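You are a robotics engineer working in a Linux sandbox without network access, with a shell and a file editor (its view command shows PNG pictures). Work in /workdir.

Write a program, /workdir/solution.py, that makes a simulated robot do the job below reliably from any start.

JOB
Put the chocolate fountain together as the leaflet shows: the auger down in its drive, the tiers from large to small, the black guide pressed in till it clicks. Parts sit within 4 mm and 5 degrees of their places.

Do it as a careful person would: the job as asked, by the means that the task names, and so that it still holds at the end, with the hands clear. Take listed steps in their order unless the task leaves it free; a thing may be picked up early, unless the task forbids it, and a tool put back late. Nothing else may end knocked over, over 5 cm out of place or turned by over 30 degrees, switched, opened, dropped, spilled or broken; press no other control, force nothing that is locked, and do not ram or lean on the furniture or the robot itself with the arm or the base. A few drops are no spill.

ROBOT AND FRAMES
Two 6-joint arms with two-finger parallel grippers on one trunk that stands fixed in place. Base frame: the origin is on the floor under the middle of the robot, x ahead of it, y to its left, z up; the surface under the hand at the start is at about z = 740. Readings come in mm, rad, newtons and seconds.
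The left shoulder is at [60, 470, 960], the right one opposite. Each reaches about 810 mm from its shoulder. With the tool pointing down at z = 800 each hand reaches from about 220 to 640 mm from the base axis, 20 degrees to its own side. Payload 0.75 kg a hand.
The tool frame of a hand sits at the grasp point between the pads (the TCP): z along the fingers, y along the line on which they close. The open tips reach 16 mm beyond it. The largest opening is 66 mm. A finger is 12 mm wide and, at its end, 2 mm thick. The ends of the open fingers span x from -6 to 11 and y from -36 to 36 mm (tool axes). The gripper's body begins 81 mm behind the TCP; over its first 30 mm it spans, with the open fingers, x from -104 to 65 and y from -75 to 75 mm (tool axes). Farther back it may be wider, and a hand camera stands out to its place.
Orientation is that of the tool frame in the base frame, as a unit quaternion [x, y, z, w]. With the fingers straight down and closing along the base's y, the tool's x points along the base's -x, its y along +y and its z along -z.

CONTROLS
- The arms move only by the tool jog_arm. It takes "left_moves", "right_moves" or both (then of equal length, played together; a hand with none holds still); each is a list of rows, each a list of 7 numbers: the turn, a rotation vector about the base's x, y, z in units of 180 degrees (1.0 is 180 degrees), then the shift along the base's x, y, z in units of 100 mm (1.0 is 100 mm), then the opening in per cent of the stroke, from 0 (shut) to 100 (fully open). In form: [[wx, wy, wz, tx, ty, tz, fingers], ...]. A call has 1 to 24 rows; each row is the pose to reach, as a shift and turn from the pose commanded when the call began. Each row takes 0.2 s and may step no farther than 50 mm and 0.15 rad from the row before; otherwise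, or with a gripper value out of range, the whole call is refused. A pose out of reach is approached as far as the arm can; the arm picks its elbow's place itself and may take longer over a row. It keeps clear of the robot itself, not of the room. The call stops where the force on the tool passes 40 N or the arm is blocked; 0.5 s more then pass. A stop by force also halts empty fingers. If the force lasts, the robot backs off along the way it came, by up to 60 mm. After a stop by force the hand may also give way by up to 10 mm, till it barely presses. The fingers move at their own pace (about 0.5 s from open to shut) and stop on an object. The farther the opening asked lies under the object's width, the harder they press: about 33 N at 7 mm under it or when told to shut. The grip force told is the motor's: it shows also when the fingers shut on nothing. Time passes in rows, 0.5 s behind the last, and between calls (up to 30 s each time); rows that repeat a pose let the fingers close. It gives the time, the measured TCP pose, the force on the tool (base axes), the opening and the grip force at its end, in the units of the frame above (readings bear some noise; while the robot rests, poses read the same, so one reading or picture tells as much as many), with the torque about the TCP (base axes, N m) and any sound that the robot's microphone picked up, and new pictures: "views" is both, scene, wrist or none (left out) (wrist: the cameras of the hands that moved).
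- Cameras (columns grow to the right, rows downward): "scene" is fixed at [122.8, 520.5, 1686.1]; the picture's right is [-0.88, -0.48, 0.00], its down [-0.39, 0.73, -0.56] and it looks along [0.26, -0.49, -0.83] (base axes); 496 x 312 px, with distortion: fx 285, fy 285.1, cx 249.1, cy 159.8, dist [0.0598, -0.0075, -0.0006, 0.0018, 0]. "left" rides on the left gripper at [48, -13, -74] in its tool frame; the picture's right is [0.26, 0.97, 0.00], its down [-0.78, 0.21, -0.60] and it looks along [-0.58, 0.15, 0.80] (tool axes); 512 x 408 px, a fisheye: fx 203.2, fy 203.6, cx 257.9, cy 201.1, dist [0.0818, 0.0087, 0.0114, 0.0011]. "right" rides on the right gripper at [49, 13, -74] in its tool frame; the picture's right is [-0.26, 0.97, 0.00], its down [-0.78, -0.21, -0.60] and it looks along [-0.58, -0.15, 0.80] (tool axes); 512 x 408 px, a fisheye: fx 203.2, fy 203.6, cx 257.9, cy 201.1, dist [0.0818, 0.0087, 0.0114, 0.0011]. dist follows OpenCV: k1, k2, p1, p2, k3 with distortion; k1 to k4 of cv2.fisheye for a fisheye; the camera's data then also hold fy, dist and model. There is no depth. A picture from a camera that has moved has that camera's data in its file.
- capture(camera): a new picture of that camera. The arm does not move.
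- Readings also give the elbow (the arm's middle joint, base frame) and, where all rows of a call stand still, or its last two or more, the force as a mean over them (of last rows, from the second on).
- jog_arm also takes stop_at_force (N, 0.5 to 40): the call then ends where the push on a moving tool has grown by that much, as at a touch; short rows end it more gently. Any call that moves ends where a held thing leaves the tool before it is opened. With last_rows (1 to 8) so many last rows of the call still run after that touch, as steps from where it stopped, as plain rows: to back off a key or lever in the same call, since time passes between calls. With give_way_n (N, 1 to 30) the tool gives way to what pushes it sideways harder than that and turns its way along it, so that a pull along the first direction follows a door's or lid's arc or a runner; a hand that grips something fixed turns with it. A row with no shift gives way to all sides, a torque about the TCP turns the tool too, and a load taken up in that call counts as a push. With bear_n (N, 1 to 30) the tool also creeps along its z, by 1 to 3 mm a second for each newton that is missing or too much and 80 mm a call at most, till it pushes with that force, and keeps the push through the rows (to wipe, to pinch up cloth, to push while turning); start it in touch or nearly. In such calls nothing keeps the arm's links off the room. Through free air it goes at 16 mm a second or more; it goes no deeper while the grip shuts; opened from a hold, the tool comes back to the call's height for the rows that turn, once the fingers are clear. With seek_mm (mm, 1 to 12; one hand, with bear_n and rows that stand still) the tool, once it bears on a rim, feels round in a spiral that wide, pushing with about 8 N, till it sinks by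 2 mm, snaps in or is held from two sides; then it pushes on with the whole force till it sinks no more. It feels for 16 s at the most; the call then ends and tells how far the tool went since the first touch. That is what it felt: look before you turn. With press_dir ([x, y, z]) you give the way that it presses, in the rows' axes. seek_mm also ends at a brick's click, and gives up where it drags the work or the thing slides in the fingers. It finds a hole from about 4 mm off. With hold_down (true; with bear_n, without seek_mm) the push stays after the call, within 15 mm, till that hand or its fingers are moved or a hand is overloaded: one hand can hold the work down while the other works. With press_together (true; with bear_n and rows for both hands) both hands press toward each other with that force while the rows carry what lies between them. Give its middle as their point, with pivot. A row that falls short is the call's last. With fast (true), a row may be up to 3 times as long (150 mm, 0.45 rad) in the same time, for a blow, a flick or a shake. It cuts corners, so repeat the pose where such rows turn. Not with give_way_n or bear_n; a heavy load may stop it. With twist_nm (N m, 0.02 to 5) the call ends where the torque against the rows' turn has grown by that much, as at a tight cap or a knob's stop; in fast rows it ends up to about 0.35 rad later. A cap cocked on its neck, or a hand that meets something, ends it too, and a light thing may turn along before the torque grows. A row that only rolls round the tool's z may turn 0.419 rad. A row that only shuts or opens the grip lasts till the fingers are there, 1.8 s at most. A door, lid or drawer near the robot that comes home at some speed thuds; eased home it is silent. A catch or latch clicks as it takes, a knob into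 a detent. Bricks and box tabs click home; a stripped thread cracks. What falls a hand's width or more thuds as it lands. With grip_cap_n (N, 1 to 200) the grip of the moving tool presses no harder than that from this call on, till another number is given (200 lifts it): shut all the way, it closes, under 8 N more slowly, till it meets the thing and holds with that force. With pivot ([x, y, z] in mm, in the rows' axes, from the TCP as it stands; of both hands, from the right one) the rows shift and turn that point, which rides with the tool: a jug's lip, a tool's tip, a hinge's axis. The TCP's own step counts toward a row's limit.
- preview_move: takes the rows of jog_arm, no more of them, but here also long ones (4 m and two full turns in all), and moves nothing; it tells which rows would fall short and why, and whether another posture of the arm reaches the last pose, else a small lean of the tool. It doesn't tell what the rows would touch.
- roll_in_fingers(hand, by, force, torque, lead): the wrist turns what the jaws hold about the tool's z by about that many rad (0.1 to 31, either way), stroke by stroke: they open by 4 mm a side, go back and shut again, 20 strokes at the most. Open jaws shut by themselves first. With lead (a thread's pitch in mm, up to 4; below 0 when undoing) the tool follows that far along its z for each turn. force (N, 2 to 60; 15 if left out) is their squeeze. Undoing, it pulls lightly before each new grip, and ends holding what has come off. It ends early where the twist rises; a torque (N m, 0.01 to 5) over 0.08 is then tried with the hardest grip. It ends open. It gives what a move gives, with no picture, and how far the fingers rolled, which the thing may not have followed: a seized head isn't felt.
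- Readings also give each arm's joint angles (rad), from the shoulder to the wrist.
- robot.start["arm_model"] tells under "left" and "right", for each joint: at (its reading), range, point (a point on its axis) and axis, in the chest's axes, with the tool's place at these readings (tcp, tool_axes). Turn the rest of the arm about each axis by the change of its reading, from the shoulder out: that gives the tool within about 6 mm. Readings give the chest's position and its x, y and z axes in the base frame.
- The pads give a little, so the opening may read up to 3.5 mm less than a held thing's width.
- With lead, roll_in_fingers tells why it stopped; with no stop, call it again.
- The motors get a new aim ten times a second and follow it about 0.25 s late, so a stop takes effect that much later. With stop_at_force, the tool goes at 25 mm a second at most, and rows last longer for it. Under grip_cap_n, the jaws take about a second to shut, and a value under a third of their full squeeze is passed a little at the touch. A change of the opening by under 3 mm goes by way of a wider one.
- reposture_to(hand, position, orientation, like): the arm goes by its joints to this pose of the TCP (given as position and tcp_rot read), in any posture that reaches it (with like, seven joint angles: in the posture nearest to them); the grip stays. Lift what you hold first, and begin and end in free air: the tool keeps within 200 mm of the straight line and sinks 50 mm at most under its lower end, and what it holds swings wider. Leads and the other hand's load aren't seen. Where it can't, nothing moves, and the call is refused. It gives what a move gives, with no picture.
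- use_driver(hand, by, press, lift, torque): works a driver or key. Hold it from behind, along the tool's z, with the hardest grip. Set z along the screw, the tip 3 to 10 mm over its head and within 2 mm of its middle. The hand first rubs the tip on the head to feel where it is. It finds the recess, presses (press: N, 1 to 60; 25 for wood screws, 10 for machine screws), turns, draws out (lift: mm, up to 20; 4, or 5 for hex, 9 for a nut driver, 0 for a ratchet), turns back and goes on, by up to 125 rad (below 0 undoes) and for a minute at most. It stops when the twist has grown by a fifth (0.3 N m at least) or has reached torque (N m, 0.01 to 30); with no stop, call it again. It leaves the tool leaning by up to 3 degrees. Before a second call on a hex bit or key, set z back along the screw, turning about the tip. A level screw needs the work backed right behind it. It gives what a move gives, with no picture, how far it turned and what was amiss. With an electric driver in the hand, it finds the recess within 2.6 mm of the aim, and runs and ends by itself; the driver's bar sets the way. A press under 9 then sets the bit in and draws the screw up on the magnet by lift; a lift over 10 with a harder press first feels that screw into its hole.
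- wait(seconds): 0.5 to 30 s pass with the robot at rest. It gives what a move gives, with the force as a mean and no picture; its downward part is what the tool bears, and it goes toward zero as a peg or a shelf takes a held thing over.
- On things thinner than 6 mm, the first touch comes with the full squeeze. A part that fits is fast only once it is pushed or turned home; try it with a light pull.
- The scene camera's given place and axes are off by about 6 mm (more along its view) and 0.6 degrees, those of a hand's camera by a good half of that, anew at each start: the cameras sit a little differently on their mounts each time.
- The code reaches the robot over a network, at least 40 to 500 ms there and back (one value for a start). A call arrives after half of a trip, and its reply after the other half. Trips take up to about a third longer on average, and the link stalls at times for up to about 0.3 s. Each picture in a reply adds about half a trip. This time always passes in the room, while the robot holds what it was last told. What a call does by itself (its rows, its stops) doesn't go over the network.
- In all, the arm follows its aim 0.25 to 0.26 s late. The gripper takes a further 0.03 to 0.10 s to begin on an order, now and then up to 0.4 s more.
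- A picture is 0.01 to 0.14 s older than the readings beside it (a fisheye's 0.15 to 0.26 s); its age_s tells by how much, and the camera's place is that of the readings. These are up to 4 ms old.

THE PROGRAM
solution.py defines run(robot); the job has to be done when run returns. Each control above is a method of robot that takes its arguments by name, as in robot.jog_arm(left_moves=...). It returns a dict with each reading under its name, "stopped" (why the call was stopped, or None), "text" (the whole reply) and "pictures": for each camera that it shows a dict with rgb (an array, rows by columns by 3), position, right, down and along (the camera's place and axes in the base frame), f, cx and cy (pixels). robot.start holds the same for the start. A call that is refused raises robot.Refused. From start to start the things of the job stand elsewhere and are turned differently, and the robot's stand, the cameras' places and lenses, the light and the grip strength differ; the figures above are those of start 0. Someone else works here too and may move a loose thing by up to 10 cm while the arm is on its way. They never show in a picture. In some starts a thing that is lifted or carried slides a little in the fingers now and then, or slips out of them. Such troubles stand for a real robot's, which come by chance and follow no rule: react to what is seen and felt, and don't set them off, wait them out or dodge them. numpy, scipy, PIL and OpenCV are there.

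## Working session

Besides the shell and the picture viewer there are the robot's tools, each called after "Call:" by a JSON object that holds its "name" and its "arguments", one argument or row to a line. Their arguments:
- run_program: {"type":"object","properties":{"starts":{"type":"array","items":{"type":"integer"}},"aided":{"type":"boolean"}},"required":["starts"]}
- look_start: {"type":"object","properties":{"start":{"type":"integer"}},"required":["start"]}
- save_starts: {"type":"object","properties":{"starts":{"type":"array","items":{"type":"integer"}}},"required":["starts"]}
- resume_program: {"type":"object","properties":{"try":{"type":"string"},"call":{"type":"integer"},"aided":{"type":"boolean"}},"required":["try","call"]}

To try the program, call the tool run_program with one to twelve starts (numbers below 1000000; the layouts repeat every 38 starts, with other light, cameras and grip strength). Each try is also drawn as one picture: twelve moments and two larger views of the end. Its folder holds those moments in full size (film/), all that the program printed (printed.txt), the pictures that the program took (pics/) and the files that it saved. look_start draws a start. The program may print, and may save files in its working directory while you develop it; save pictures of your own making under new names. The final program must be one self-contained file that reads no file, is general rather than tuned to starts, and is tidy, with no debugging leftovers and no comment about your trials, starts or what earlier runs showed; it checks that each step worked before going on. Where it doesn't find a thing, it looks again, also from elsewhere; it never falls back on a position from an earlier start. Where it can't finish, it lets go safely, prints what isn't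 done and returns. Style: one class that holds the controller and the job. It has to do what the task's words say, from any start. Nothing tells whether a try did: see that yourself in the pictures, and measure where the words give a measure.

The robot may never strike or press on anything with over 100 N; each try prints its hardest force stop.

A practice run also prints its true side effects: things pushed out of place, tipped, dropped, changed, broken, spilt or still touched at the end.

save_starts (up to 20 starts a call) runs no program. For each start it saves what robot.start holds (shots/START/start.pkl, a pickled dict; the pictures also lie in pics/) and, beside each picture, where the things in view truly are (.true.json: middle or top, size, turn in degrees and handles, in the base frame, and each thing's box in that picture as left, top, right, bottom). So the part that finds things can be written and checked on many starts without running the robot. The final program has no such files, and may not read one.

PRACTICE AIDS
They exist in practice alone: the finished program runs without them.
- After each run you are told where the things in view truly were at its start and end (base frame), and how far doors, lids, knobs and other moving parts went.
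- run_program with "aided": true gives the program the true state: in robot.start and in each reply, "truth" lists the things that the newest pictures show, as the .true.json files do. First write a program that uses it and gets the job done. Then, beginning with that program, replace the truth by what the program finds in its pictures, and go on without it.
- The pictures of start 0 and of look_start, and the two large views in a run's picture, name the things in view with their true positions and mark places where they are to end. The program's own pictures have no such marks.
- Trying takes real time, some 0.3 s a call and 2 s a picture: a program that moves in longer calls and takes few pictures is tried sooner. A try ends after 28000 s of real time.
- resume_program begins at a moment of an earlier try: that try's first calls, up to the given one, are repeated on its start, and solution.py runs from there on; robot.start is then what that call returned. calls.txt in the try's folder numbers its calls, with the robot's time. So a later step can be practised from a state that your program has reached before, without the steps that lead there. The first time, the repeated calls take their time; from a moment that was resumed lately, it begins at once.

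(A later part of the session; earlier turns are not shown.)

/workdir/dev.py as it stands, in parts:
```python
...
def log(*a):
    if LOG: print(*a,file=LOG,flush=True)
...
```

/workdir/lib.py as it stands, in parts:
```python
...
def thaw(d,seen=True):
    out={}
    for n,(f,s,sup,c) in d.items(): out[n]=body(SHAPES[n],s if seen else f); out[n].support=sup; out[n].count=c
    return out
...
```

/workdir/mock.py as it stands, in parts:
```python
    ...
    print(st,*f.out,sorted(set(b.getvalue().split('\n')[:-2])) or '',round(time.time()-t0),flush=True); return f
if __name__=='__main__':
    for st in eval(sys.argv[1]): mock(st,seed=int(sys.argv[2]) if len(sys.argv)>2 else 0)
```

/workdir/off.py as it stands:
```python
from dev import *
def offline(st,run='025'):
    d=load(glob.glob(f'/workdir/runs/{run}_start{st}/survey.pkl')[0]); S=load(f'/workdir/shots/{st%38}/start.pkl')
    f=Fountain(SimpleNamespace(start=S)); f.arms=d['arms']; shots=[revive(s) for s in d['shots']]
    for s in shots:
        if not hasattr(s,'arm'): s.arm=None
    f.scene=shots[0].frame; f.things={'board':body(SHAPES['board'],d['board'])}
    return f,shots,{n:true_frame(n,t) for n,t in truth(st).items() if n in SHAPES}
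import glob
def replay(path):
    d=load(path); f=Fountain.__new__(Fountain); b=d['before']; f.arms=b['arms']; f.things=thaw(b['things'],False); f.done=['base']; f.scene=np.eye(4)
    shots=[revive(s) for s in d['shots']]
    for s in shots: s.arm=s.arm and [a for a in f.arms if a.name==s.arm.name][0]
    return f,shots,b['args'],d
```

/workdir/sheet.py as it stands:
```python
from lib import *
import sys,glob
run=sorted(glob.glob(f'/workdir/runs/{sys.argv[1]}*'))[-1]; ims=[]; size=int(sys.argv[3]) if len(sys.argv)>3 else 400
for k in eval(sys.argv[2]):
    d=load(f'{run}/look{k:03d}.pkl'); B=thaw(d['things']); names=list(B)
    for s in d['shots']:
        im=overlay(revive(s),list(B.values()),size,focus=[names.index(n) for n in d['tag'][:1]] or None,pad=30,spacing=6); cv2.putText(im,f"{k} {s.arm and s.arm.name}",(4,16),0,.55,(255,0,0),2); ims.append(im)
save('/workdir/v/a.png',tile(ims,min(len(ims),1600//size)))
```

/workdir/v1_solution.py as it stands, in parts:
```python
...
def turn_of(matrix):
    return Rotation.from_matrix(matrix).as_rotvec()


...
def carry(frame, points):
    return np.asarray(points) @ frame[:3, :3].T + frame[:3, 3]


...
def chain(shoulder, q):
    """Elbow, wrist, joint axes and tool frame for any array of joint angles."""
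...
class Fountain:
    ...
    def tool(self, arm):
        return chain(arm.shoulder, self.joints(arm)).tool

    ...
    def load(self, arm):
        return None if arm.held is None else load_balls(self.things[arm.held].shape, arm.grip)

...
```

Call:
{"name": "run_program", "arguments": {
  "starts": [7,34,45,72,51,13,89,127],
  "aided": true
}}

```text
start 7: the program ran to its end; ended at 184 s after 84 calls; force stops 0; side effects: none; picture: runs/029_start7/film.png
truly, at the start (base frame, mm): fountain base middle [541.0, 44.0, 802.0], turned -91.0 degrees; fountain basin middle [522.0, 357.0, 773.0], turned 71.0 degrees; fountain column middle [720.0, -135.0, 818.0], turned -114.0 degrees; fountain auger middle [532.0, -271.0, 861.0], turned -91.0 degrees; large tier middle [385.0, -349.0, 775.0], turned -88.0 degrees; middle tier middle [354.0, -76.0, 772.0], turned 155.0 degrees; small tier middle [358.0, 176.0, 771.0], turned -91.0 degrees; fountain crown middle [305.0, 320.0, 768.0], turned -91.0 degrees; auger guide middle [427.0, 78.0, 771.0], turned -94.0 degrees; auger holder middle [532.0, -271.0, 776.0], turned -91.0 degrees; walnut serving board middle [461.0, 45.0, 747.0], turned -91.0 degrees
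truly, at the end (base frame, mm): fountain base middle [541.0, 44.0, 802.0], turned -91.0 degrees; fountain basin middle [522.0, 357.0, 773.0], turned 71.0 degrees; fountain column middle [720.0, -135.0, 818.0], turned -114.0 degrees; fountain auger middle [532.0, -271.0, 861.0], turned -91.0 degrees; large tier middle [385.0, -349.0, 775.0], turned -88.0 degrees; middle tier middle [354.0, -76.0, 772.0], turned 155.0 degrees; small tier middle [358.0, 176.0, 771.0], turned -91.0 degrees; fountain crown middle [305.0, 320.0, 768.0], turned -91.0 degrees; auger guide middle [427.0, 78.0, 771.0], turned -94.0 degrees; auger holder middle [532.0, -271.0, 776.0], turned -91.0 degrees
close 24

start 34: the program ran to its end; ended at 177 s after 85 calls; force stops 0; side effects: none; picture: runs/029_start34/film.png
truly, at the start (base frame, mm): fountain base middle [556.0, 33.0, 802.0], turned -89.0 degrees; fountain basin middle [523.0, 248.0, 773.0], turned -89.0 degrees; fountain column middle [777.0, -201.0, 765.0], turned 81.0 degrees; fountain auger middle [556.0, -282.0, 861.0], turned -89.0 degrees; large tier middle [375.0, -376.0, 775.0], turned -106.0 degrees; middle tier middle [512.0, -155.0, 772.0], turned 166.0 degrees; small tier middle [362.0, 126.0, 771.0], turned 167.0 degrees; fountain crown middle [352.0, 364.0, 768.0], turned -10.0 degrees; auger guide middle [407.0, 2.0, 771.0], turned 29.0 degrees; walnut serving board middle [476.0, 32.0, 747.0], turned -89.0 degrees; auger holder middle [556.0, -282.0, 776.0], turned -89.0 degrees
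truly, at the end (base frame, mm): fountain base middle [556.0, 33.0, 802.0], turned -89.0 degrees; fountain basin middle [523.0, 248.0, 773.0], turned -89.0 degrees; fountain column middle [777.0, -201.0, 765.0], turned 81.0 degrees; fountain auger middle [556.0, -282.0, 861.0], turned -89.0 degrees; large tier middle [375.0, -376.0, 775.0], turned -106.0 degrees; middle tier middle [512.0, -155.0, 772.0], turned 166.0 degrees; small tier middle [362.0, 126.0, 771.0], turned 167.0 degrees; fountain crown middle [352.0, 364.0, 768.0], turned -10.0 degrees; auger guide middle [407.0, 2.0, 771.0], turned 29.0 degrees; auger holder middle [556.0, -282.0, 776.0], turned -89.0 degrees
close 24

start 45: the program ran to its end; ended at 185 s after 84 calls; force stops 0; side effects: none; picture: runs/029_start45/film.png
truly, at the start (base frame, mm): fountain base middle [541.0, 44.0, 802.0], turned -91.0 degrees; fountain basin middle [522.0, 357.0, 773.0], turned 71.0 degrees; fountain column middle [720.0, -134.0, 818.0], turned -114.0 degrees; fountain auger middle [533.0, -271.0, 861.0], turned -91.0 degrees; large tier middle [385.0, -349.0, 775.0], turned -88.0 degrees; middle tier middle [354.0, -76.0, 772.0], turned 155.0 degrees; small tier middle [357.0, 176.0, 771.0], turned -91.0 degrees; fountain crown middle [305.0, 320.0, 768.0], turned -91.0 degrees; auger guide middle [427.0, 78.0, 771.0], turned -94.0 degrees; auger holder middle [533.0, -271.0, 776.0], turned -91.0 degrees; walnut serving board middle [461.0, 45.0, 747.0], turned -91.0 degrees
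truly, at the end (base frame, mm): fountain base middle [541.0, 44.0, 802.0], turned -91.0 degrees; fountain basin middle [522.0, 357.0, 773.0], turned 71.0 degrees; fountain column middle [720.0, -134.0, 818.0], turned -114.0 degrees; fountain auger middle [533.0, -271.0, 861.0], turned -91.0 degrees; large tier middle [385.0, -349.0, 775.0], turned -88.0 degrees; middle tier middle [354.0, -76.0, 772.0], turned 155.0 degrees; small tier middle [357.0, 176.0, 771.0], turned -91.0 degrees; fountain crown middle [305.0, 320.0, 768.0], turned -91.0 degrees; auger guide middle [427.0, 78.0, 771.0], turned -94.0 degrees; auger holder middle [533.0, -271.0, 776.0], turned -91.0 degrees
close 24

start 72: the program ran to its end; ended at 178 s after 85 calls; force stops 0; side effects: none; picture: runs/029_start72/film.png
truly, at the start (base frame, mm): fountain base middle [556.0, 33.0, 802.0], turned -89.0 degrees; fountain basin middle [523.0, 248.0, 773.0], turned -89.0 degrees; fountain column middle [777.0, -201.0, 765.0], turned 81.0 degrees; fountain auger middle [556.0, -282.0, 861.0], turned -89.0 degrees; large tier middle [375.0, -376.0, 775.0], turned -106.0 degrees; middle tier middle [512.0, -156.0, 772.0], turned 166.0 degrees; small tier middle [362.0, 126.0, 771.0], turned 167.0 degrees; fountain crown middle [352.0, 364.0, 768.0], turned -10.0 degrees; auger guide middle [407.0, 1.0, 771.0], turned 29.0 degrees; walnut serving board middle [476.0, 32.0, 747.0], turned -89.0 degrees; auger holder middle [556.0, -282.0, 776.0], turned -89.0 degrees
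truly, at the end (base frame, mm): fountain base middle [556.0, 33.0, 802.0], turned -89.0 degrees; fountain basin middle [523.0, 248.0, 773.0], turned -89.0 degrees; fountain column middle [777.0, -201.0, 765.0], turned 81.0 degrees; fountain auger middle [562.0, -278.0, 861.0], turned -86.0 degrees; large tier middle [375.0, -376.0, 775.0], turned -106.0 degrees; middle tier middle [512.0, -156.0, 772.0], turned 166.0 degrees; small tier middle [362.0, 126.0, 771.0], turned 167.0 degrees; fountain crown middle [352.0, 364.0, 768.0], turned -10.0 degrees; auger guide middle [407.0, 1.0, 771.0], turned 29.0 degrees; auger holder middle [556.0, -282.0, 776.0], turned -89.0 degrees
close 24

start 51: the program ran to its end; ended at 319 s after 176 calls; force stops 0; side effects: none; picture: runs/029_start51/film.png
truly, at the start (base frame, mm): fountain base middle [580.0, 195.0, 802.0], turned -89.0 degrees; fountain basin middle [493.0, 502.0, 773.0], turned 1.0 degrees; fountain column middle [587.0, 44.0, 846.0], turned 151.0 degrees; fountain auger middle [581.0, -120.0, 861.0], turned -89.0 degrees; large tier middle [442.0, -212.0, 775.0], turned -86.0 degrees; middle tier middle [404.0, 37.0, 772.0], turned 89.0 degrees; small tier middle [426.0, 290.0, 771.0], turned -162.0 degrees; fountain crown middle [329.0, 428.0, 768.0], turned 48.0 degrees; auger guide middle [363.0, 134.0, 771.0], turned 80.0 degrees; auger holder middle [581.0, -120.0, 776.0], turned -89.0 degrees; walnut serving board middle [500.0, 193.0, 747.0], turned -89.0 degrees
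truly, at the end (base frame, mm): fountain base middle [580.0, 195.0, 802.0], turned -89.0 degrees; fountain basin middle [585.0, 195.0, 848.0], turned -14.0 degrees; fountain column middle [585.0, 195.0, 924.0], turned 135.0 degrees; fountain auger middle [586.0, 194.0, 940.0], turned -30.0 degrees; large tier middle [442.0, -212.0, 775.0], turned -86.0 degrees; middle tier middle [404.0, 37.0, 772.0], turned 89.0 degrees; small tier middle [426.0, 290.0, 771.0], turned -162.0 degrees; fountain crown middle [329.0, 428.0, 768.0], turned 48.0 degrees; auger guide middle [363.0, 134.0, 771.0], turned 80.0 degrees; walnut serving board middle [500.0, 193.0, 747.0], turned -89.0 degrees; fountain leaflet middle [847.0, 245.0, 873.0], turned -100.0 degrees

start 13: the program ran to its end; ended at 1175 s after 649 calls; force stops 0; side effects: fount auger is still touched; picture: runs/029_start13/film.png
truly, at the start (base frame, mm): fountain base middle [580.0, 195.0, 802.0], turned -89.0 degrees; fountain basin middle [493.0, 502.0, 773.0], turned 1.0 degrees; fountain column middle [587.0, 44.0, 846.0], turned 151.0 degrees; fountain auger middle [581.0, -120.0, 861.0], turned -89.0 degrees; large tier middle [442.0, -212.0, 775.0], turned -86.0 degrees; middle tier middle [404.0, 37.0, 772.0], turned 89.0 degrees; small tier middle [426.0, 290.0, 771.0], turned -162.0 degrees; fountain crown middle [329.0, 428.0, 768.0], turned 48.0 degrees; auger guide middle [363.0, 134.0, 771.0], turned 80.0 degrees; auger holder middle [581.0, -120.0, 776.0], turned -89.0 degrees; walnut serving board middle [501.0, 193.0, 747.0], turned -89.0 degrees
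truly, at the end (base frame, mm): fountain base middle [580.0, 194.0, 802.0], turned -89.0 degrees; fountain basin middle [586.0, 194.0, 848.0], turned -14.0 degrees; fountain column middle [586.0, 193.0, 925.0], turned 136.0 degrees; fountain auger middle [585.0, 186.0, 1112.0], turned -35.0 degrees; large tier middle [442.0, -212.0, 775.0], turned -86.0 degrees; middle tier middle [404.0, 37.0, 772.0], turned 89.0 degrees; small tier middle [426.0, 290.0, 771.0], turned -162.0 degrees; fountain crown middle [329.0, 428.0, 768.0], turned 48.0 degrees; auger guide middle [363.0, 134.0, 771.0], turned 80.0 degrees; auger holder middle [581.0, -119.0, 776.0], turned -89.0 degrees; walnut serving board middle [501.0, 193.0, 747.0], turned -89.0 degrees
auger: the fingers closed to 0 mm on the auger
auger: the auger does not slide on
auger: the auger does not slide on
auger: the auger does not slide on
auger: the auger does not slide on
auger: the auger does not slide on
auger: the auger does not slide on

start 89: the program ran to its end; ended at 371 s after 202 calls; force stops 0; side effects: none; picture: runs/029_start89/film.png
truly, at the start (base frame, mm): fountain base middle [580.0, 195.0, 802.0], turned -89.0 degrees; fountain basin middle [493.0, 502.0, 773.0], turned 1.0 degrees; fountain column middle [587.0, 44.0, 846.0], turned 151.0 degrees; fountain auger middle [581.0, -120.0, 861.0], turned -89.0 degrees; large tier middle [442.0, -212.0, 775.0], turned -86.0 degrees; middle tier middle [404.0, 37.0, 772.0], turned 89.0 degrees; small tier middle [426.0, 290.0, 771.0], turned -162.0 degrees; fountain crown middle [329.0, 428.0, 768.0], turned 48.0 degrees; auger guide middle [363.0, 134.0, 771.0], turned 80.0 degrees; walnut serving board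 middle [501.0, 193.0, 747.0], turned -89.0 degrees; auger holder middle [581.0, -120.0, 776.0], turned -89.0 degrees
truly, at the end (base frame, mm): fountain base middle [580.0, 194.0, 802.0], turned -89.0 degrees; fountain basin middle [586.0, 195.0, 848.0], turned -16.0 degrees; fountain column middle [587.0, 195.0, 924.0], turned 135.0 degrees; fountain auger middle [586.0, 194.0, 940.0], turned -31.0 degrees; large tier middle [442.0, -212.0, 775.0], turned -86.0 degrees; middle tier middle [404.0, 37.0, 772.0], turned 89.0 degrees; small tier middle [426.0, 290.0, 771.0], turned -162.0 degrees; fountain crown middle [329.0, 428.0, 768.0], turned 48.0 degrees; auger guide middle [363.0, 134.0, 771.0], turned 80.0 degrees; walnut serving board middle [501.0, 193.0, 747.0], turned -89.0 degrees; auger holder middle [584.0, -116.0, 776.0], turned -89.0 degrees; fountain leaflet middle [847.0, 244.0, 873.0], turned -100.0 degrees

start 127: the program ran to its end; ended at 1296 s after 723 calls; force stops 0; side effects: fount auger is still touched; picture: runs/029_start127/film.png
truly, at the start (base frame, mm): fountain base middle [580.0, 195.0, 802.0], turned -89.0 degrees; fountain basin middle [493.0, 502.0, 773.0], turned 1.0 degrees; fountain column middle [587.0, 44.0, 846.0], turned 151.0 degrees; fountain auger middle [581.0, -120.0, 861.0], turned -89.0 degrees; large tier middle [442.0, -212.0, 775.0], turned -86.0 degrees; middle tier middle [404.0, 37.0, 772.0], turned 89.0 degrees; small tier middle [426.0, 290.0, 771.0], turned -162.0 degrees; fountain crown middle [329.0, 428.0, 768.0], turned 48.0 degrees; auger guide middle [363.0, 134.0, 771.0], turned 80.0 degrees; auger holder middle [581.0, -120.0, 776.0], turned -89.0 degrees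; walnut serving board middle [501.0, 193.0, 747.0], turned -89.0 degrees
truly, at the end (base frame, mm): fountain base middle [581.0, 194.0, 802.0], turned -89.0 degrees; fountain basin middle [586.0, 194.0, 848.0], turned -13.0 degrees; fountain column middle [586.0, 193.0, 924.0], turned 139.0 degrees; fountain auger middle [585.0, 181.0, 1127.0], turned -35.0 degrees; large tier middle [442.0, -212.0, 775.0], turned -86.0 degrees; middle tier middle [404.0, 37.0, 772.0], turned 89.0 degrees; small tier middle [426.0, 290.0, 771.0], turned -162.0 degrees; fountain crown middle [329.0, 428.0, 768.0], turned 48.0 degrees; auger guide middle [363.0, 134.0, 771.0], turned 80.0 degrees; auger holder middle [582.0, -121.0, 776.0], turned -89.0 degrees; walnut serving board middle [501.0, 193.0, 747.0], turned -89.0 degrees
auger: the auger does not slide on
auger: the auger does not slide on
auger: the auger does not slide on
auger: the auger does not slide on
auger: the auger does not slide on
auger: the auger does not slide on
auger: the auger does not slide on
```

```bash
cd /workdir && python summ.py 029 | cut -c1-150 | tail -42; sed -n '/pick.*auger/,$p' runs/029_start127/log.txt | cut -c1-200 | head -60
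```

```text
7 S3['column'] []
13 S1 L bas829 | L col832 | L 
    !auger the fingers closed to 0 mm on the auger
    S2 L 
    !auger the auger does not slide on
    
    !auger the auger does not slide on
    
    !auger the auger does not slide on
    
    !auger the auger does not slide on
    
    !auger the auger does not slide on
    
    !auger the auger does not slide on
    
    !auger FAILED
    ['wall 205 cpu 29']
34 S3['column'] []
45 S3['column'] []
51 S1 L bas829 | L col832 | L aug837 | ['wall 321 cpu 33']
72 S3['column'] []
89 S1 L bas829 | L col832 | L aug837 | ['wall 367 cpu 35']
127 S1 L bas829 | L col832 | L 
    !auger the auger does not slide on
    
    !auger the auger does not slide on
    
    !auger the auger does not slide on
    
    !auger the auger does not slide on
    
    !auger the auger does not slide on
    
    !auger the auger does not slide on
    
    !auger the auger does not slide on
    
    !auger FAILED
    ['wall 225 cpu 29']
pick #113  auger left pitch 90 az -36 at [ 579.1 -118.4  758. ]
  look 22 auger 0.68/168 d[-0.8 -1.9 -0. ] tilt[-0. -0.]
  look 23 auger 0.65/208 d[-0.6  0.3 -0. ] tilt[-0.  0.]
  look 24 auger 0.68/217 d[ 1.  -0.7  0. ] tilt[-0.9  0.9]
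fit #128  auger left width 6.8
  watch True [ -13.6 -288.3   28.7]
  look 25 auger 0.67/439 d[-0.6  3.4 -1.7] tilt[ 0.3 -0. ] column 0.65/175 d[ 0.5 -0.  -0. ] tilt[0. 0.]
thread #136  180
    -> 6 [ -1.    0.3 186.4] F [ 2.4 -1.8  0.4] w 6.8
  look 26 auger 0.65/442 d[ 0.4  1.9 -0. ] tilt[-0.1  0.2] column 0.67/175 d[ 0.2  0.3 -0. ] tilt[0. 0.]
  look 27 auger 0.67/442 d[-0.6  0.7  0.1] tilt[0.2 0.5] column 0.67/175 d[-0.2  0.1 -0. ] tilt[0. 0.]
    -> 6 [  0.3  -0.6 172.3] F [-0.9 -0.4 -0.5] w 6.8
thread #145  162.5
  look 28 auger 0.71/396 d[1.  3.6 0.6] tilt[ 0.1 -0.2] column 0.68/171 d[ 0.3  0.1 -0. ] tilt[0. 0.]
  look 29 auger 0.70/429 d[-0.2  0.5  0.5] tilt[ 0.3 -0. ] column 0.68/171 d[-0.2  0.2 -0. ] tilt[0. 0.]
    -> 6 [  0.8   0.2 162.6] F [ 3.5 -4.5  3.7] w 6.8
    -> 15 [ -1.    1.1 162.7] F [ 0.9 -1.4  2.4] w 6.8
    -> 15 [ -2.    0.9 162.7] F [-1.2  1.1  0.1] w 6.8
    -> 15 [ -0.9   2.1 162.8] F [ 2.6 -2.9  4.2] w 6.8
    -> 5 [  0.6  -1.  168.7] F [-2.7  2.9 -1.3] w 6.8
  look 30 auger 0.73/427 d[-1.   2.1 -0.1] tilt[ 0.7 -0.3] column 0.67/171 d[-0.3  0.1 -0. ] tilt[0. 0.]
  look 31 auger 0.70/431 d[-0.4  0.4  0.1] tilt[0.2 0.1] column 0.72/171 d[ 0.6 -0.1 -0. ] tilt[0. 0.]
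    -> 6 [ -0.3   3.4 162.8] F [ 3.1 -3.3  4.6] w 6.8
    -> 15 [ -0.6   1.7 162.9] F [ 2.1 -2.   1.5] w 6.8
    -> 15 [ -1.    2.4 162.9] F [ 5.1 -5.8  4.4] w 6.8
    -> 15 [  0.    1.1 162.8] F [ 1.9 -2.5  2. ] w 6.8
    -> 5 [  0.5  -0.7 168.2] F [-1.1  0.5 -1. ] w 6.8
  look 32 auger 0.70/428 d[0.4 0.9 0.2] tilt[ 0.2 -0.2] column 0.72/171 d[-0.3 -0.2 -0. ] tilt[0. 0.]
  look 33 auger 0.70/427 d[-0.2  0.3  0. ] tilt[ 0.2 -0.2] column 0.71/171 d[-0.1 -0.  -0. ] tilt[0. 0.]
    -> 6 [ -1.6   3.8 163.2] F [ 3.7 -4.7  6.5] w 6.8
    -> 15 [ -0.9   1.6 162.9] F [ 2.2 -2.9  3.3] w 6.8
    -> 15 [ -1.4   2.9 163. ] F [ 4.5 -4.8  5.5] w 6.8
    -> 15 [ -2.2   2.9 162.9] F [ 1.3 -0.6  4.9] w 6.8
    -> 5 [ -1.4  -0.8 170.2] F [-2.7  2.7 -2. ] w 6.8
  look 34 auger 0.69/431 d[-0. -0. -0.] tilt[0.3 0.1] column 0.70/171 d[-0.1 -0.  -0. ] tilt[0. 0.]
  look 35 auger 0.71/431 d[-0.2 -0.4 -0.1] tilt[0.2 0.2] column 0.72/171 d[ 0.1 -0.  -0. ] tilt[0. 0.]
    -> 6 [ -0.    1.9 162.9] F [ 2.4 -1.6  4.6] w 6.8
    -> 15 [ -1.1   2.6 162.9] F [ 3.4 -2.4  3.5] w 6.8
    -> 15 [ -0.8   3.  162.9] F [ 1.7 -2.7  4. ] w 6.8
    -> 15 [ -1.4   2.1 163. ] F [ 1.  -0.4  0.6] w 6.8
    -> 5 [  0.2  -0.4 170.6] F [-0.7  2.1 -0.4] w 6.8
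  look 36 auger 0.70/431 d[0.  0.  0.2] tilt[0.2 0.1] column 0.71/171 d[ 0.1 -0.1 -0. ] tilt[0. 0.]
TROUBLE auger the auger does not slide on
recover auger 200
    -> 5 [  2.7  -0.7 199.2] F [ 0.8 -1.5  0.1] w 6.8
  look 37 auger 0.63/220 d[-8.4 -5.2  1.5] tilt[3.2 2.4]
fit #204  auger left width 6.8
  watch True [  12.4 -240.2   42.4]
  look 38 auger 0.66/372 d[8.2 4.  0.5] tilt[-3.3 -0.8] column 0.76/195 d[ 0.  -0.6 -0. ] tilt[0. 0.]
thread #211  180
    -> 7 [  1.   -1.1 189.6] F [-2.1  1.2 -0.9] w 6.8
  look 39 auger 0.68/389 d[ 0.3 -2.2 -0.3] tilt[0.4 0.1] column 0.77/195 d[-0.  -0.2 -0. ] tilt[0. 0.]
  look 40 auger 0.67/389 d[-0.1 -0.3 -0.3] tilt[0.4 0.3] column 0.78/195 d[ 0.1 -0.1 -0. ] tilt[0. 0.]
    -> 6 [  0.8   1.2 181.3] F [ 1.1 -2.9  3.2] w 6.8
    -> 15 [  0.7   1.8 181.2] F [ 4.5 -6.2  6.9] w 6.8
    -> 15 [ -0.    0.9 181.1] F [-0.2  0.8  2. ] w 6.8
    -> 15 [  0.9   0.5 181.1] F [ 1.8 -3.1  4.1] w 6.8
    -> 5 [  2.7   0.1 188. ] F [-0.7  0.1 -0.2] w 6.8
  look 41 auger 0.67/386 d[-1.3 -0.8 -0.1] tilt[0.5 0.3] column 0.77/195 d[-0.1 -0.  -0. ] tilt[0. 0.]
  look 42 auger 0.69/390 d[ 0.5 -0.4  0.1] tilt[ 0.3 -0.2] column 0.78/195 d[ 0.2  0.  -0. ] tilt[0. 0.]
```

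```bash
cd /workdir && python sheet.py 029_start127 "[28,31,34,41]" 400; python - <<'E'
from off import *
for st,ks in ((127,(25,28,31,34,41)),):
  for k in ks:
    d=load(f'runs/029_start{st}/look{k:03d}.pkl'); B=thaw(d['things']); T=d['truth']
    c=carry(B['auger'].frame,(0,0,103.5))-B['column'].frame[:3,3]
    print(k,'est rel',c,'true rel',np.array(T['auger']['centre'])-np.r_[T['column']['centre'][:2],832],'tilt',T['auger']['tilt'],T['column']['tilt'], np.degrees(B['auger'].frame[:2,2]),'yaw',np.degrees(turn_of(B['auger'].frame[:3,:3]))[2],T['auger']['yaw'],[np.degrees(a.offset) for a in d['arms']])
E
```

```text
25 est rel [ -1.1   4.  309.1] true rel [  0.   2. 310.] tilt 1 0 [ 0.3 -0. ] yaw -28.615306099127302 -29.0 [array([-0.6,  0.2, -0.3,  1.9,  1.6, -1.9]), array([ 0.3,  0.4, -0.5, -0.1,  0.8, -0.8])]
28 est rel [  0.4   2.9 278. ] true rel [  1.  -5. 278.] tilt 1 0 [ 0.1 -0.2] yaw -28.507024327801737 -30.0 [array([-0.3,  0.1, -0.2,  2. ,  2.2, -1.6]), array([ 0.4,  0.4, -0.5,  0. ,  0.6, -0.8])]
31 est rel [  0.6  -0.2 278.6] true rel [  1.  -8. 278.] tilt 1 2 [0.2 0.1] yaw -29.08222311164952 -31.0 [array([-0.2,  0.1, -0.2,  2.1,  2.5, -1.4]), array([ 0.5,  0.3, -0.6, -0.1,  0.6, -0.7])]
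34 est rel [  0.4   0.6 279. ] true rel [  0.  -7. 278.] tilt 1 2 [0.3 0.1] yaw -29.1420070015203 -32.0 [array([-0.1,  0.1, -0.2,  2.1,  2.6, -1.3]), array([ 0.5,  0.3, -0.6, -0.1,  0.5, -0.7])]
41 est rel [  0.   -2.8 296.4] true rel [  1. -11. 295.] tilt 2 0 [0.5 0.3] yaw -29.210063423555926 -31.0 [array([-0.3,  0.1, -0.2,  2.1,  2. , -1.2]), array([ 0.3,  0.2, -0.5, -0.1,  0.6, -0.4])]
```

View /workdir/v/a.png

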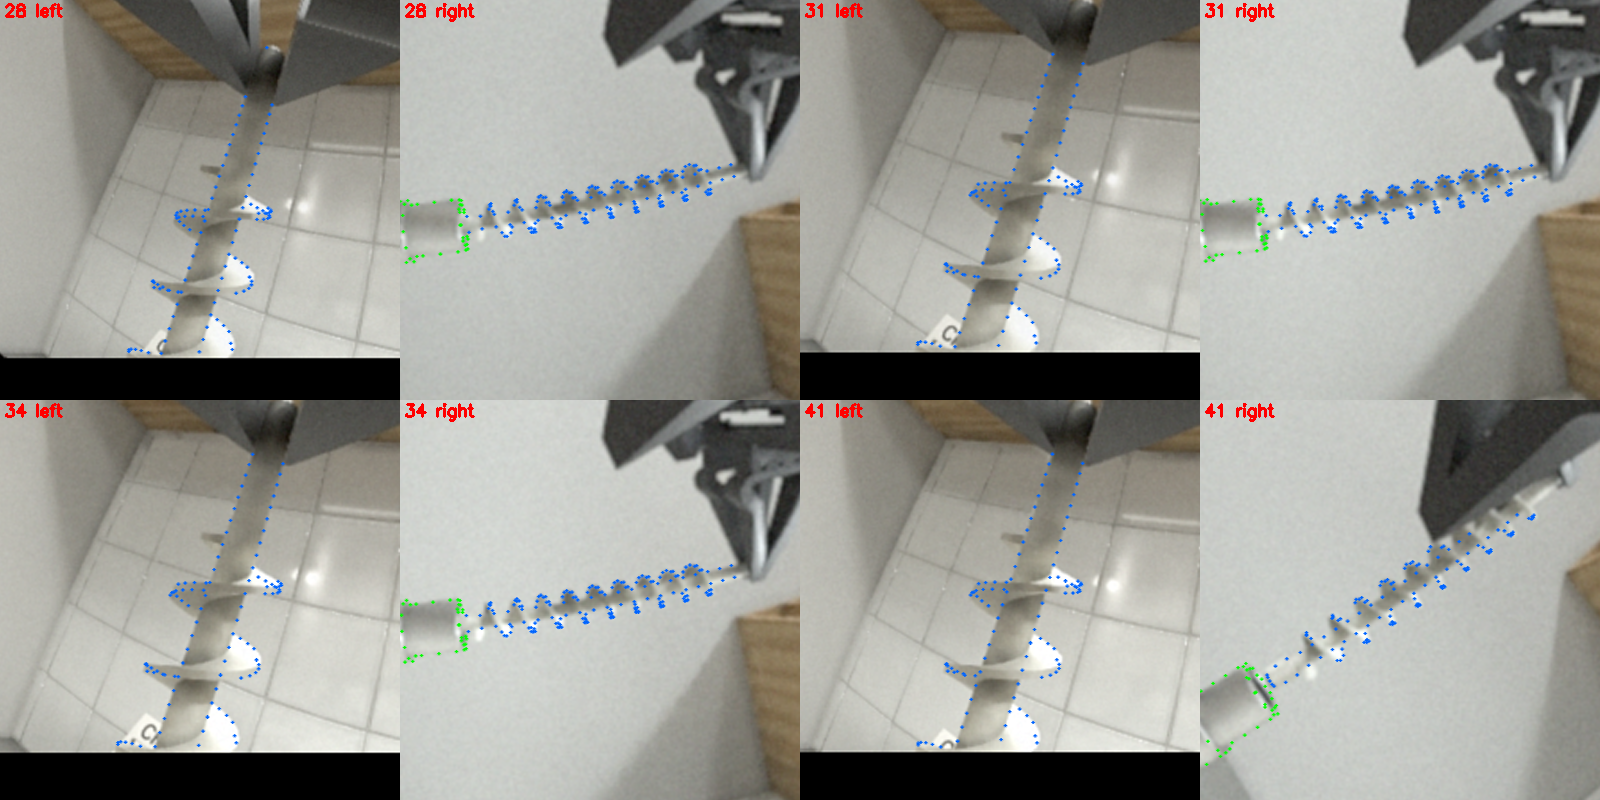

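```bash
cd /workdir && sed -n '/pick.*auger/,$p' runs/029_start13/log.txt | cut -c1-200 | head -24; python sheet.py 029_start13 "[21,22,23]" 530; python - <<'E'
from off import *
import glob
for st in (13,51,89,127):
  L=open(f'runs/029_start{st}/log.txt').read(); print(st,re.findall(r'pick.*auger.*\n.*\n.*\n.*',L)[0])
E
```

```text
pick #106  auger left pitch 90 az -36 at [ 578.1 -119.2  758. ]
  look 22 auger 0.51/189 d[-1.8 -0.3  0. ] tilt[-0. -0.]
  look 23 auger 0.50/220 d[-1.7  1.   0. ] tilt[ 0. -0.]
TROUBLE auger the fingers closed to 0 mm on the auger
recover auger 118
  look 24 board 0.72/440 d[1.1 1.5 0. ] tilt[0. 0.]
  look 25 board 0.80/510 d[-0.  0.  0.] tilt[0. 0.]
  look 26 board 0.82/478 d[-0. -0.  0.] tilt[0. 0.]
  look 27 board 0.81/1420 d[-1.6  0.9  0. ] tilt[0. 0.]
  look 28 board 0.74/1422 d[-1.6 -2.5  0. ] tilt[0. 0.]
  look 29 board 0.77/1342 d[-0.2 -0.6  0. ] tilt[0. 0.] large 0.55/551 d[-2.   0.5  0. ] tilt[0. 0.]
  look 30 board 0.79/1290 d[0.  0.3 0. ] tilt[0. 0.] large 0.55/552 d[1.3 0.8 0. ] tilt[0. 0.]
  look 31 board 0.79/1291 d[ 0.1 -0.1  0. ] tilt[0. 0.] large 0.55/552 d[ 0.2 -0.2  0. ] tilt[0. 0.]
SURVEY 2 keyed True yaw -0.2 missing [] boar 6:0.79 base 3:0.40 basi 6:0.73 colu 7:0.72 larg 6:0.55 hold 5:0.73 auge 5:0.56 midd 6:0.51 smal 6:0.60 crow 5:0.72 guid 6:0.70
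pick #145  auger left pitch 90 az -37 at [ 576. -120.  758.]
  look 32 auger 0.56/177 d[-1. -1. -0.] tilt[-0.  0.]
  look 33 auger 0.63/216 d[-0.8  0.5  0. ] tilt[-0. -0.]
  look 34 auger 0.62/193 d[1.1 0.6 0.1] tilt[ 0.1 -0.2]
fit #161  auger left width 6.7
  watch True [  34.6 -262.4   34.6]
  look 35 auger 0.65/399 d[-1.5  3.1 -2.3] tilt[ 1.  -0.3] column 0.68/185 d[ 0.9 -0.3  0. ] tilt[0. 0.]
thread #168  180
    -> 4 [  0.3  -0.1 185.8] F [ 1.7 -1.5  0.8] w 6.7
  look 36 auger 0.65/397 d[-0.2  0.6 -0. ] tilt[ 0.3 -0.1] column 0.70/185 d[ 0.1 -0.3 -0. ] tilt[0. 0.]
13 pick #106  auger left pitch 90 az -36 at [ 578.1 -119.2  758. ]
  look 22 auger 0.51/189 d[-1.8 -0.3  0. ] tilt[-0. -0.]
  look 23 auger 0.50/220 d[-1.7  1.   0. ] tilt[ 0. -0.]
TROUBLE auger the fingers closed to 0 mm on the auger
51 pick #108  auger left pitch 90 az -36 at [ 579.8 -117.2  758. ]
  look 22 auger 0.52/142 d[ 6.8 -2.3 -0. ] tilt[-0. -0.]
  look 23 auger 0.39/177 d[ 1.4 -2.2 -0. ] tilt[-0. -0.]
  look 24 auger 0.46/170 d[-8.2  3.9 -2.2] tilt[0.4 1. ]
89 pick #118  auger left pitch 90 az -36 at [ 579.8 -118.6  758. ]
  look 22 auger 0.56/152 d[ 3.2 -0.6 -0. ] tilt[-0.  0.]
  look 23 auger 0.49/191 d[ 2.7 -2.2 -0. ] tilt[ 0. -0.]
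  look 24 auger 0.58/165 d[-7.5  4.5 -3.3] tilt[0.2 0.6]
127 pick #113  auger left pitch 90 az -36 at [ 579.1 -118.4  758. ]
  look 22 auger 0.68/168 d[-0.8 -1.9 -0. ] tilt[-0. -0.]
  look 23 auger 0.65/208 d[-0.6  0.3 -0. ] tilt[-0.  0.]
  look 24 auger 0.68/217 d[ 1.  -0.7  0. ] tilt[-0.9  0.9]
```

View /workdir/v/a.png

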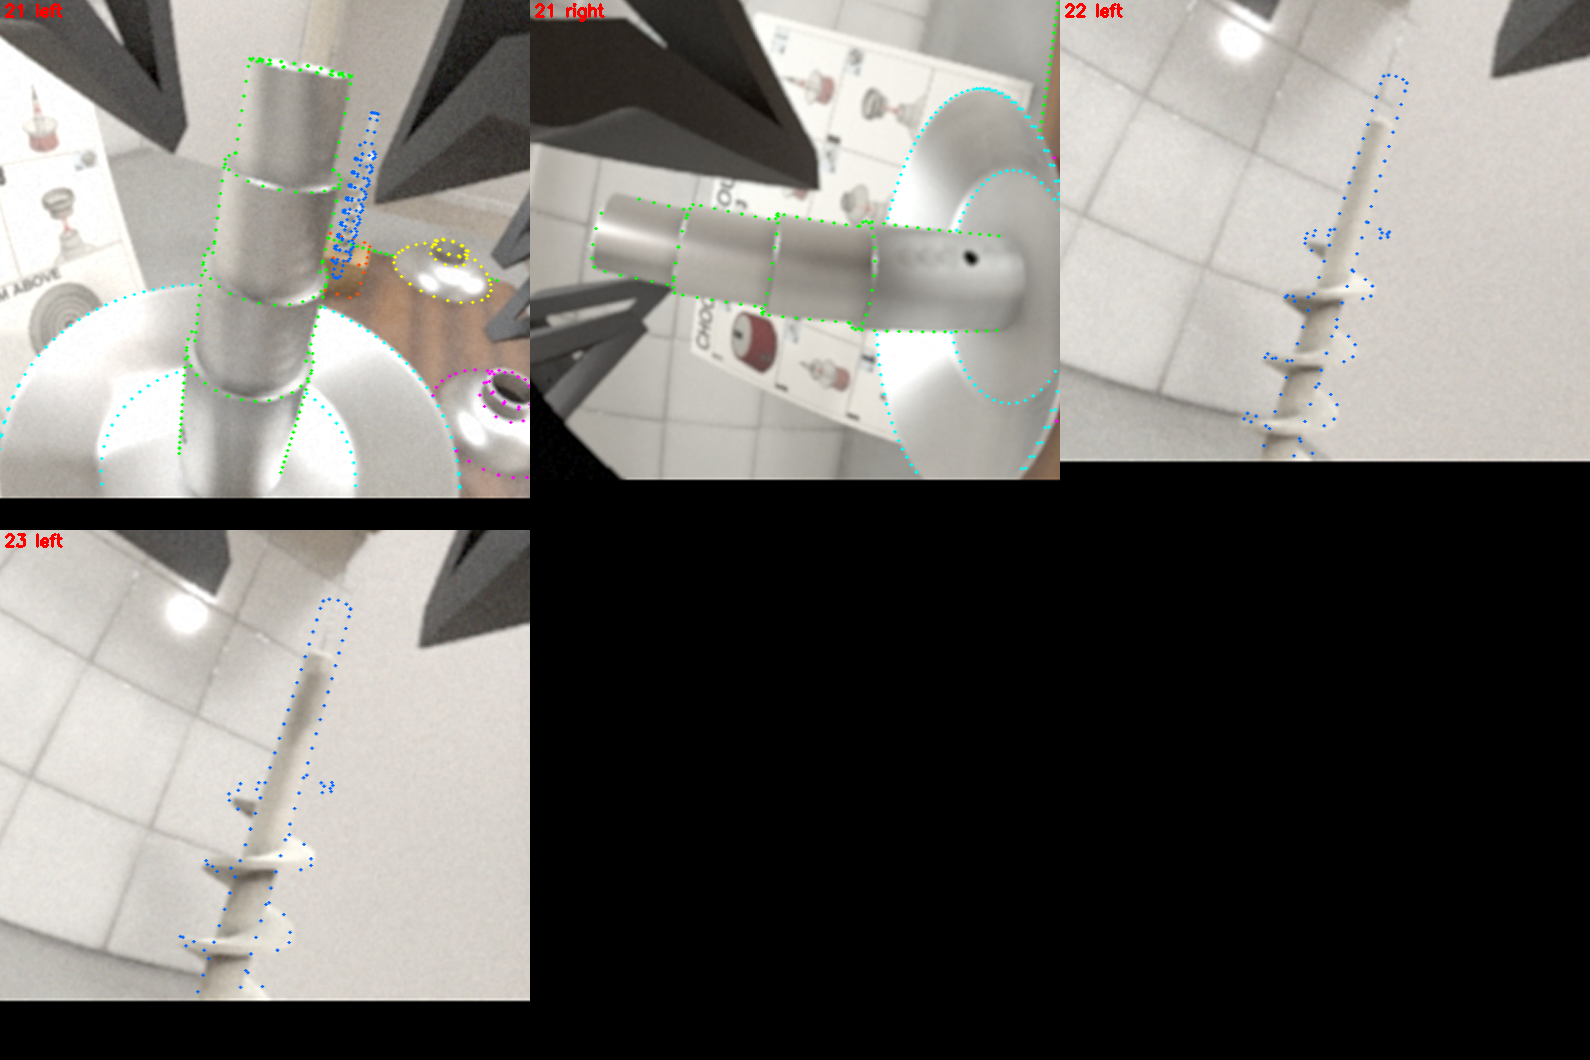

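```bash
cd /workdir && cat > e1.py <<'E'
from off import *
import sys
def firstlooks(run):
    L=open(run+'/log.txt').read().split('\n'); out=[]
    for i,l in enumerate(L):
        if l.startswith('pick'):
            w=l.split(); ks=[int(x.split()[1]) for x in L[i+1:i+4] if x.startswith('  look')]
            if len(ks)==3: out.append((w[2],w[3],int(w[5]),ks))
    return out
if __name__=='__main__':
  for run in sorted(glob.glob('runs/02[79]_start*')):
    s=''
    for name,side,pitch,ks in firstlooks(run):
        d=load(f'{run}/look{ks[0]:03d}.pkl'); b=d['before']; i=int(side=='right')
        if len(d['shots'])>1: continue
        rel=lambda arm,F: carry(F,(0,0,PARTS[name].heights[0]))-chain(arm.shoulder,arm.read+arm.offset).tool[:3,3]
        e=rel(d['arms'][i],d['things'][name][0])-rel(b['arms'][i],b['things'][name][0])
        s+=f' {name[:3]}{side[0].upper()}{np.round(e).astype(int).tolist()}'.replace(', ',',')
    print(run[5:],s)
E
python e1.py; python - <<'E'
from off import *
for run in ('029_start13','029_start51','029_start89'):
  print(run)
  for k in range(7,28):
    d=load(f'runs/{run}/look{k:03d}.pkl'); print(k,d['tag'][:1],*[np.degrees(a.offset).round(1) for a in d['arms']])
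E
```

```text
027_start28  basL[-1,0,-3] colR[-3,3,-1] augR[1,-1,-1] larR[-1,2,-2] midR[4,-1,-1]
027_start29  basL[-1,1,-1] colL[0,0,-1] augR[1,1,-1] larR[0,1,0] larL[1,0,-1] midL[1,0,0] smaL[2,-2,1] croL[0,2,-1] guiL[-2,-2,1]
027_start30  basL[-1,1,2] colL[-3,-2,-5] augL[3,3,-4] larL[1,2,0] midL[1,0,-1] smaL[1,0,0] croL[1,-1,0] guiL[-2,2,-5]
027_start31  basL[0,2,0] colL[1,1,1] augL[2,1,-2] larR[-2,-2,-1] larL[2,-1,3] midL[2,-1,-1] smaL[-1,-1,0] croL[-2,0,0] guiL[2,-1,-1]
027_start32  basL[0,0,1] colR[-2,0,-1] augR[1,-3,-2] larR[1,4,2] midR[0,2,1] smaR[1,1,-1] croL[-2,0,-2] guiR[-1,-2,-1]
027_start33  basL[0,0,1] colR[-1,1,-2] augR[2,0,1]
027_start35  basL[0,-1,-2] colR[-3,0,-3] augR[-2,-2,-3] larR[6,1,0] midL[-1,2,-2] smaL[1,-2,-1] croL[0,-1,-2] guiL[-4,-1,0]
027_start36  basL[0,1,1] colR[1,-1,-2] augR[2,4,2] larR[2,2,0] larL[0,2,-1] midL[-3,1,-3] smaL[2,1,-1] croL[-1,-1,-1] guiL[-2,-1,0]
027_start37  basL[0,2,0] colR[-2,1,0] augR[-1,-2,-1] larR[-1,-1,1] midL[0,1,3] smaL[0,0,0] croL[-1,-1,0] guiR[-2,1,0]
027_start42  basL[0,0,0] colR[0,3,0] augR[2,2,-5] larR[1,3,0] larL[1,1,4] midL[0,2,1] smaL[0,1,2] croL[-2,3,-1] guiR[1,3,0] guiL[0,1,0]
027_start54  basL[0,2,1] colR[-1,1,1] augR[4,0,4] larR[-3,2,-1] midR[4,2,1] smaR[5,0,1] croL[3,-1,0] croR[3,1,0] guiR[0,-2,0]
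027_start57  basL[-1,2,1] colR[0,-1,-1] augR[0,1,0] larR[-2,0,0] midL[1,1,1] smaL[0,-1,0] croL[0,0,-1] guiL[0,1,-1]
029_start127  basL[-1,0,0] colL[0,1,0] augL[-2,-2,-3]
029_start13  basL[-1,0,0] colL[-1,1,-1] augL[-1,-1,-3]
029_start34 
029_start45 
029_start51  basL[-1,0,0] colL[1,2,0] augL[8,-1,-2]
029_start7 
029_start72 
029_start89  basL[-1,-1,-1] colL[0,2,1] augL[4,0,0]
029_start13
7 ['board'] [-0.6 -0.1  0.4  1.9  0.8 -2. ] [ 0.3 -0.1 -0.1  0.   0.5 -0.6]
8 ['basin'] [-0.6 -0.1  0.3  1.9  0.7 -1.9] [ 0.3 -0.1 -0.1  0.   0.5 -0.6]
9 ['basin'] [-0.6 -0.1  0.4  1.8  0.7 -1.9] [ 0.3 -0.1 -0.1  0.   0.5 -0.6]
10 ['basin'] [-0.7 -0.1  0.4  1.7  0.6 -1.8] [ 0.3 -0.1 -0.1  0.   0.5 -0.6]
11 ['basin'] [-0.8 -0.3  0.4  2.1  0.6 -1.9] [ 0.3 -0.2 -0.3  0.1  0.7 -0.6]
12 ['basin'] [-0.8 -0.3  0.3  2.1  0.6 -2.1] [ 0.4 -0.1 -0.4 -0.   0.9 -0.6]
13 ['basin'] [-0.9 -0.2  0.3  1.9  0.6 -2.1] [ 0.4 -0.  -0.4 -0.1  1.  -0.5]
14 ['basin'] [-0.9 -0.1  0.4  1.8  0.5 -1.9] [ 0.5  0.  -0.5 -0.   1.  -0.6]
15 ['column'] [-0.7 -0.2  0.4  1.6  0.8 -2. ] [ 0.5  0.  -0.5 -0.   1.  -0.6]
16 ['column'] [-0.7 -0.1  0.4  1.5  0.8 -1.8] [ 0.5  0.  -0.5 -0.   1.  -0.6]
17 ['column'] [-0.6 -0.2  0.5  1.6  0.8 -1.9] [ 0.5  0.  -0.5 -0.   1.  -0.6]
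18 ['column'] [-0.7 -0.2  0.6  1.7  0.9 -2.2] [ 0.4 -0.  -0.5  0.1  0.9 -0.7]
19 ['column'] [-0.8 -0.2  0.8  1.7  0.7 -2.2] [ 0.4 -0.  -0.5  0.2  0.9 -0.9]
20 ['column'] [-0.8 -0.3  0.9  1.7  0.6 -2.1] [ 0.4 -0.  -0.5  0.1  0.9 -0.9]
21 ['column'] [-0.9 -0.4  1.   1.7  0.5 -2.1] [ 0.4 -0.  -0.4  0.1  0.9 -0.9]
22 ['auger'] [-0.8 -0.1  1.2  1.3  0.2 -2.4] [ 0.4 -0.  -0.4  0.1  0.9 -0.9]
23 ['auger'] [-0.8  0.   1.2  1.4  0.3 -2.3] [ 0.4 -0.  -0.4  0.1  0.9 -0.9]
24 ['board'] [-0.8  0.   1.2  1.4  0.3 -2.3] [ 0.4 -0.  -0.4  0.1  0.9 -0.9]
25 ['board'] [-0.8 -0.8  0.1  1.9  1.3 -2.2] [ 0.4 -0.  -0.4  0.1  0.9 -0.9]
26 ['board'] [-0.8 -0.8  0.1  1.9  1.3 -2.2] [ 0.4  0.  -0.8 -0.1  0.8 -0.4]
27 ['board'] [-0.8 -0.9  0.2  2.   1.4 -2.2] [ 0.5 -0.  -0.6 -0.   0.8 -0.2]
029_start51
7 ['board'] [-0.4  0.   0.1  2.   1.  -2. ] [ 0.3  0.2 -0.7  0.1  0.6 -0.5]
8 ['basin'] [-0.4 -0.1  0.1  2.1  0.9 -2.1] [ 0.3  0.2 -0.7  0.1  0.6 -0.5]
9 ['basin'] [-0.5 -0.2  0.1  2.1  0.9 -2.1] [ 0.3  0.2 -0.7  0.1  0.6 -0.5]
10 ['basin'] [-0.5 -0.1  0.1  2.1  0.9 -2. ] [ 0.3  0.2 -0.7  0.1  0.6 -0.5]
11 ['basin'] [-0.7 -0.2  0.   2.3  0.9 -2.2] [ 0.4  0.1 -0.8  0.   0.8 -0.6]
12 ['basin'] [-0.6 -0.2  0.   2.3  0.9 -2.2] [ 0.4  0.1 -0.7  0.1  0.7 -0.6]
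13 ['basin'] [-0.5 -0.2  0.1  2.2  0.9 -1.9] [ 0.3  0.1 -0.8  0.2  0.7 -0.6]
14 ['basin'] [-0.5 -0.1  0.1  2.1  0.9 -2. ] [ 0.3  0.2 -0.9  0.1  0.8 -0.7]
15 ['column'] [-0.6 -0.1  0.1  2.1  1.1 -2.4] [ 0.3  0.2 -0.9  0.1  0.8 -0.7]
16 ['column'] [-0.6 -0.   0.   2.   1.  -2.3] [ 0.3  0.2 -0.9  0.1  0.8 -0.7]
17 ['column'] [-0.6  0.   0.   2.1  1.  -2.3] [ 0.3  0.2 -0.9  0.1  0.8 -0.7]
18 ['column'] [-0.7  0.1  0.   2.   1.  -2.3] [ 0.3  0.3 -1.   0.2  0.9 -0.9]
19 ['column'] [-0.7  0.1  0.   2.   0.9 -2.3] [ 0.3  0.3 -1.1  0.3  1.  -1. ]
20 ['column'] [-0.7  0.1  0.   2.   0.9 -2.2] [ 0.3  0.4 -1.2  0.4  1.  -1.1]
21 ['column'] [-0.7  0.1  0.1  2.   0.9 -2.1] [ 0.3  0.4 -1.3  0.4  1.1 -1.1]
22 ['auger'] [-0.8 -0.   0.1  2.   0.9 -2.2] [ 0.3  0.4 -1.3  0.4  1.1 -1.1]
23 ['auger'] [-0.8 -0.   0.1  1.9  0.9 -2.2] [ 0.3  0.4 -1.3  0.4  1.1 -1.1]
24 ['auger'] [-0.8 -0.   0.1  1.9  0.9 -2.2] [ 0.3  0.4 -1.3  0.4  1.1 -1.1]
25 ['auger'] [-0.6  0.1  0.2  2.1  1.2 -2.1] [ 0.3  0.7 -0.9 -0.1  1.1 -0.6]
26 ['auger'] [-0.5  0.1  0.2  2.2  1.3 -2.1] [ 0.3  0.6 -0.8 -0.1  1.  -0.5]
27 ['auger'] [-0.4  0.1  0.2  2.4  1.5 -2.2] [ 0.3  0.6 -0.8 -0.2  1.  -0.4]
029_start89
7 ['board'] [-0.7 -0.2  0.5  2.2  0.8 -2.3] [ 0.2  0.1 -0.6  0.1  0.8 -0.6]
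8 ['basin'] [-0.6 -0.3  0.3  2.3  0.8 -2.2] [ 0.2  0.1 -0.6  0.1  0.8 -0.6]
9 ['basin'] [-0.6 -0.3  0.3  2.2  0.8 -2.3] [ 0.2  0.1 -0.6  0.1  0.8 -0.6]
10 ['basin'] [-0.7 -0.2  0.3  2.1  0.8 -2.2] [ 0.2  0.1 -0.6  0.1  0.8 -0.6]
11 ['basin'] [-0.7 -0.3  0.1  2.3  0.9 -2.3] [ 0.3 -0.  -0.6  0.2  0.7 -0.7]
12 ['basin'] [-0.7 -0.2  0.1  2.4  0.9 -2.3] [ 0.3 -0.1 -0.5  0.3  0.7 -0.8]
13 ['basin'] [-0.7 -0.3  0.1  2.4  0.8 -2.1] [ 0.3 -0.1 -0.6  0.5  0.7 -0.9]
14 ['basin'] [-0.7 -0.2  0.1  2.2  0.9 -2.1] [ 0.2  0.1 -0.6  0.3  0.7 -0.9]
15 ['column'] [-0.7 -0.1  0.   2.3  1.  -2.6] [ 0.2  0.1 -0.6  0.3  0.7 -0.9]
16 ['column'] [-0.7  0.1 -0.1  2.4  1.  -2.7] [ 0.2  0.1 -0.6  0.3  0.7 -0.9]
17 ['column'] [-0.8  0.1 -0.2  2.5  1.  -2.7] [ 0.2  0.1 -0.6  0.3  0.7 -0.9]
18 ['column'] [-0.8  0.2 -0.3  2.3  1.  -2.6] [ 0.2  0.1 -0.7  0.3  0.6 -0.9]
19 ['column'] [-0.9  0.3 -0.3  2.3  1.  -2.6] [ 0.2  0.1 -0.7  0.5  0.5 -1.1]
20 ['column'] [-0.8  0.3 -0.3  2.3  1.  -2.5] [ 0.1  0.1 -0.8  0.6  0.5 -1.2]
21 ['column'] [-0.8  0.2 -0.3  2.3  1.  -2.6] [ 0.1  0.1 -0.8  0.8  0.5 -1.3]
22 ['auger'] [-0.9  0.2 -0.2  2.3  0.9 -2.6] [ 0.1  0.1 -0.8  0.8  0.5 -1.3]
23 ['auger'] [-0.9  0.1 -0.2  2.3  0.9 -2.6] [ 0.1  0.1 -0.8  0.8  0.5 -1.3]
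24 ['auger'] [-0.9  0.2 -0.2  2.3  0.9 -2.6] [ 0.1  0.1 -0.8  0.8  0.5 -1.3]
25 ['auger'] [-0.7  0.2 -0.1  2.3  1.4 -2.4] [ 0.3  0.4 -0.5  0.2  0.7 -1. ]
26 ['auger'] [-0.6  0.2 -0.   2.4  1.6 -2.3] [ 0.3  0.3 -0.4  0.   0.7 -0.8]
27 ['auger'] [-0.6  0.1 -0.1  2.4  1.6 -2.3] [ 0.3  0.3 -0.4  0.   0.8 -0.8]
```

```bash
cd /workdir && diff -rq src src_v1; ls runs | tail -12; cat solution.py | head -5
```

```text
028_start49
028_start50
028_start51
028_start52
029_start127
029_start13
029_start34
029_start45
029_start51
029_start7
029_start72
029_start89
import sys; sys.path.insert(0,'/workdir')
from dev import *
def run(robot):
    f=Dev(robot); st=start_number()%38
    if st not in (7,34):
```

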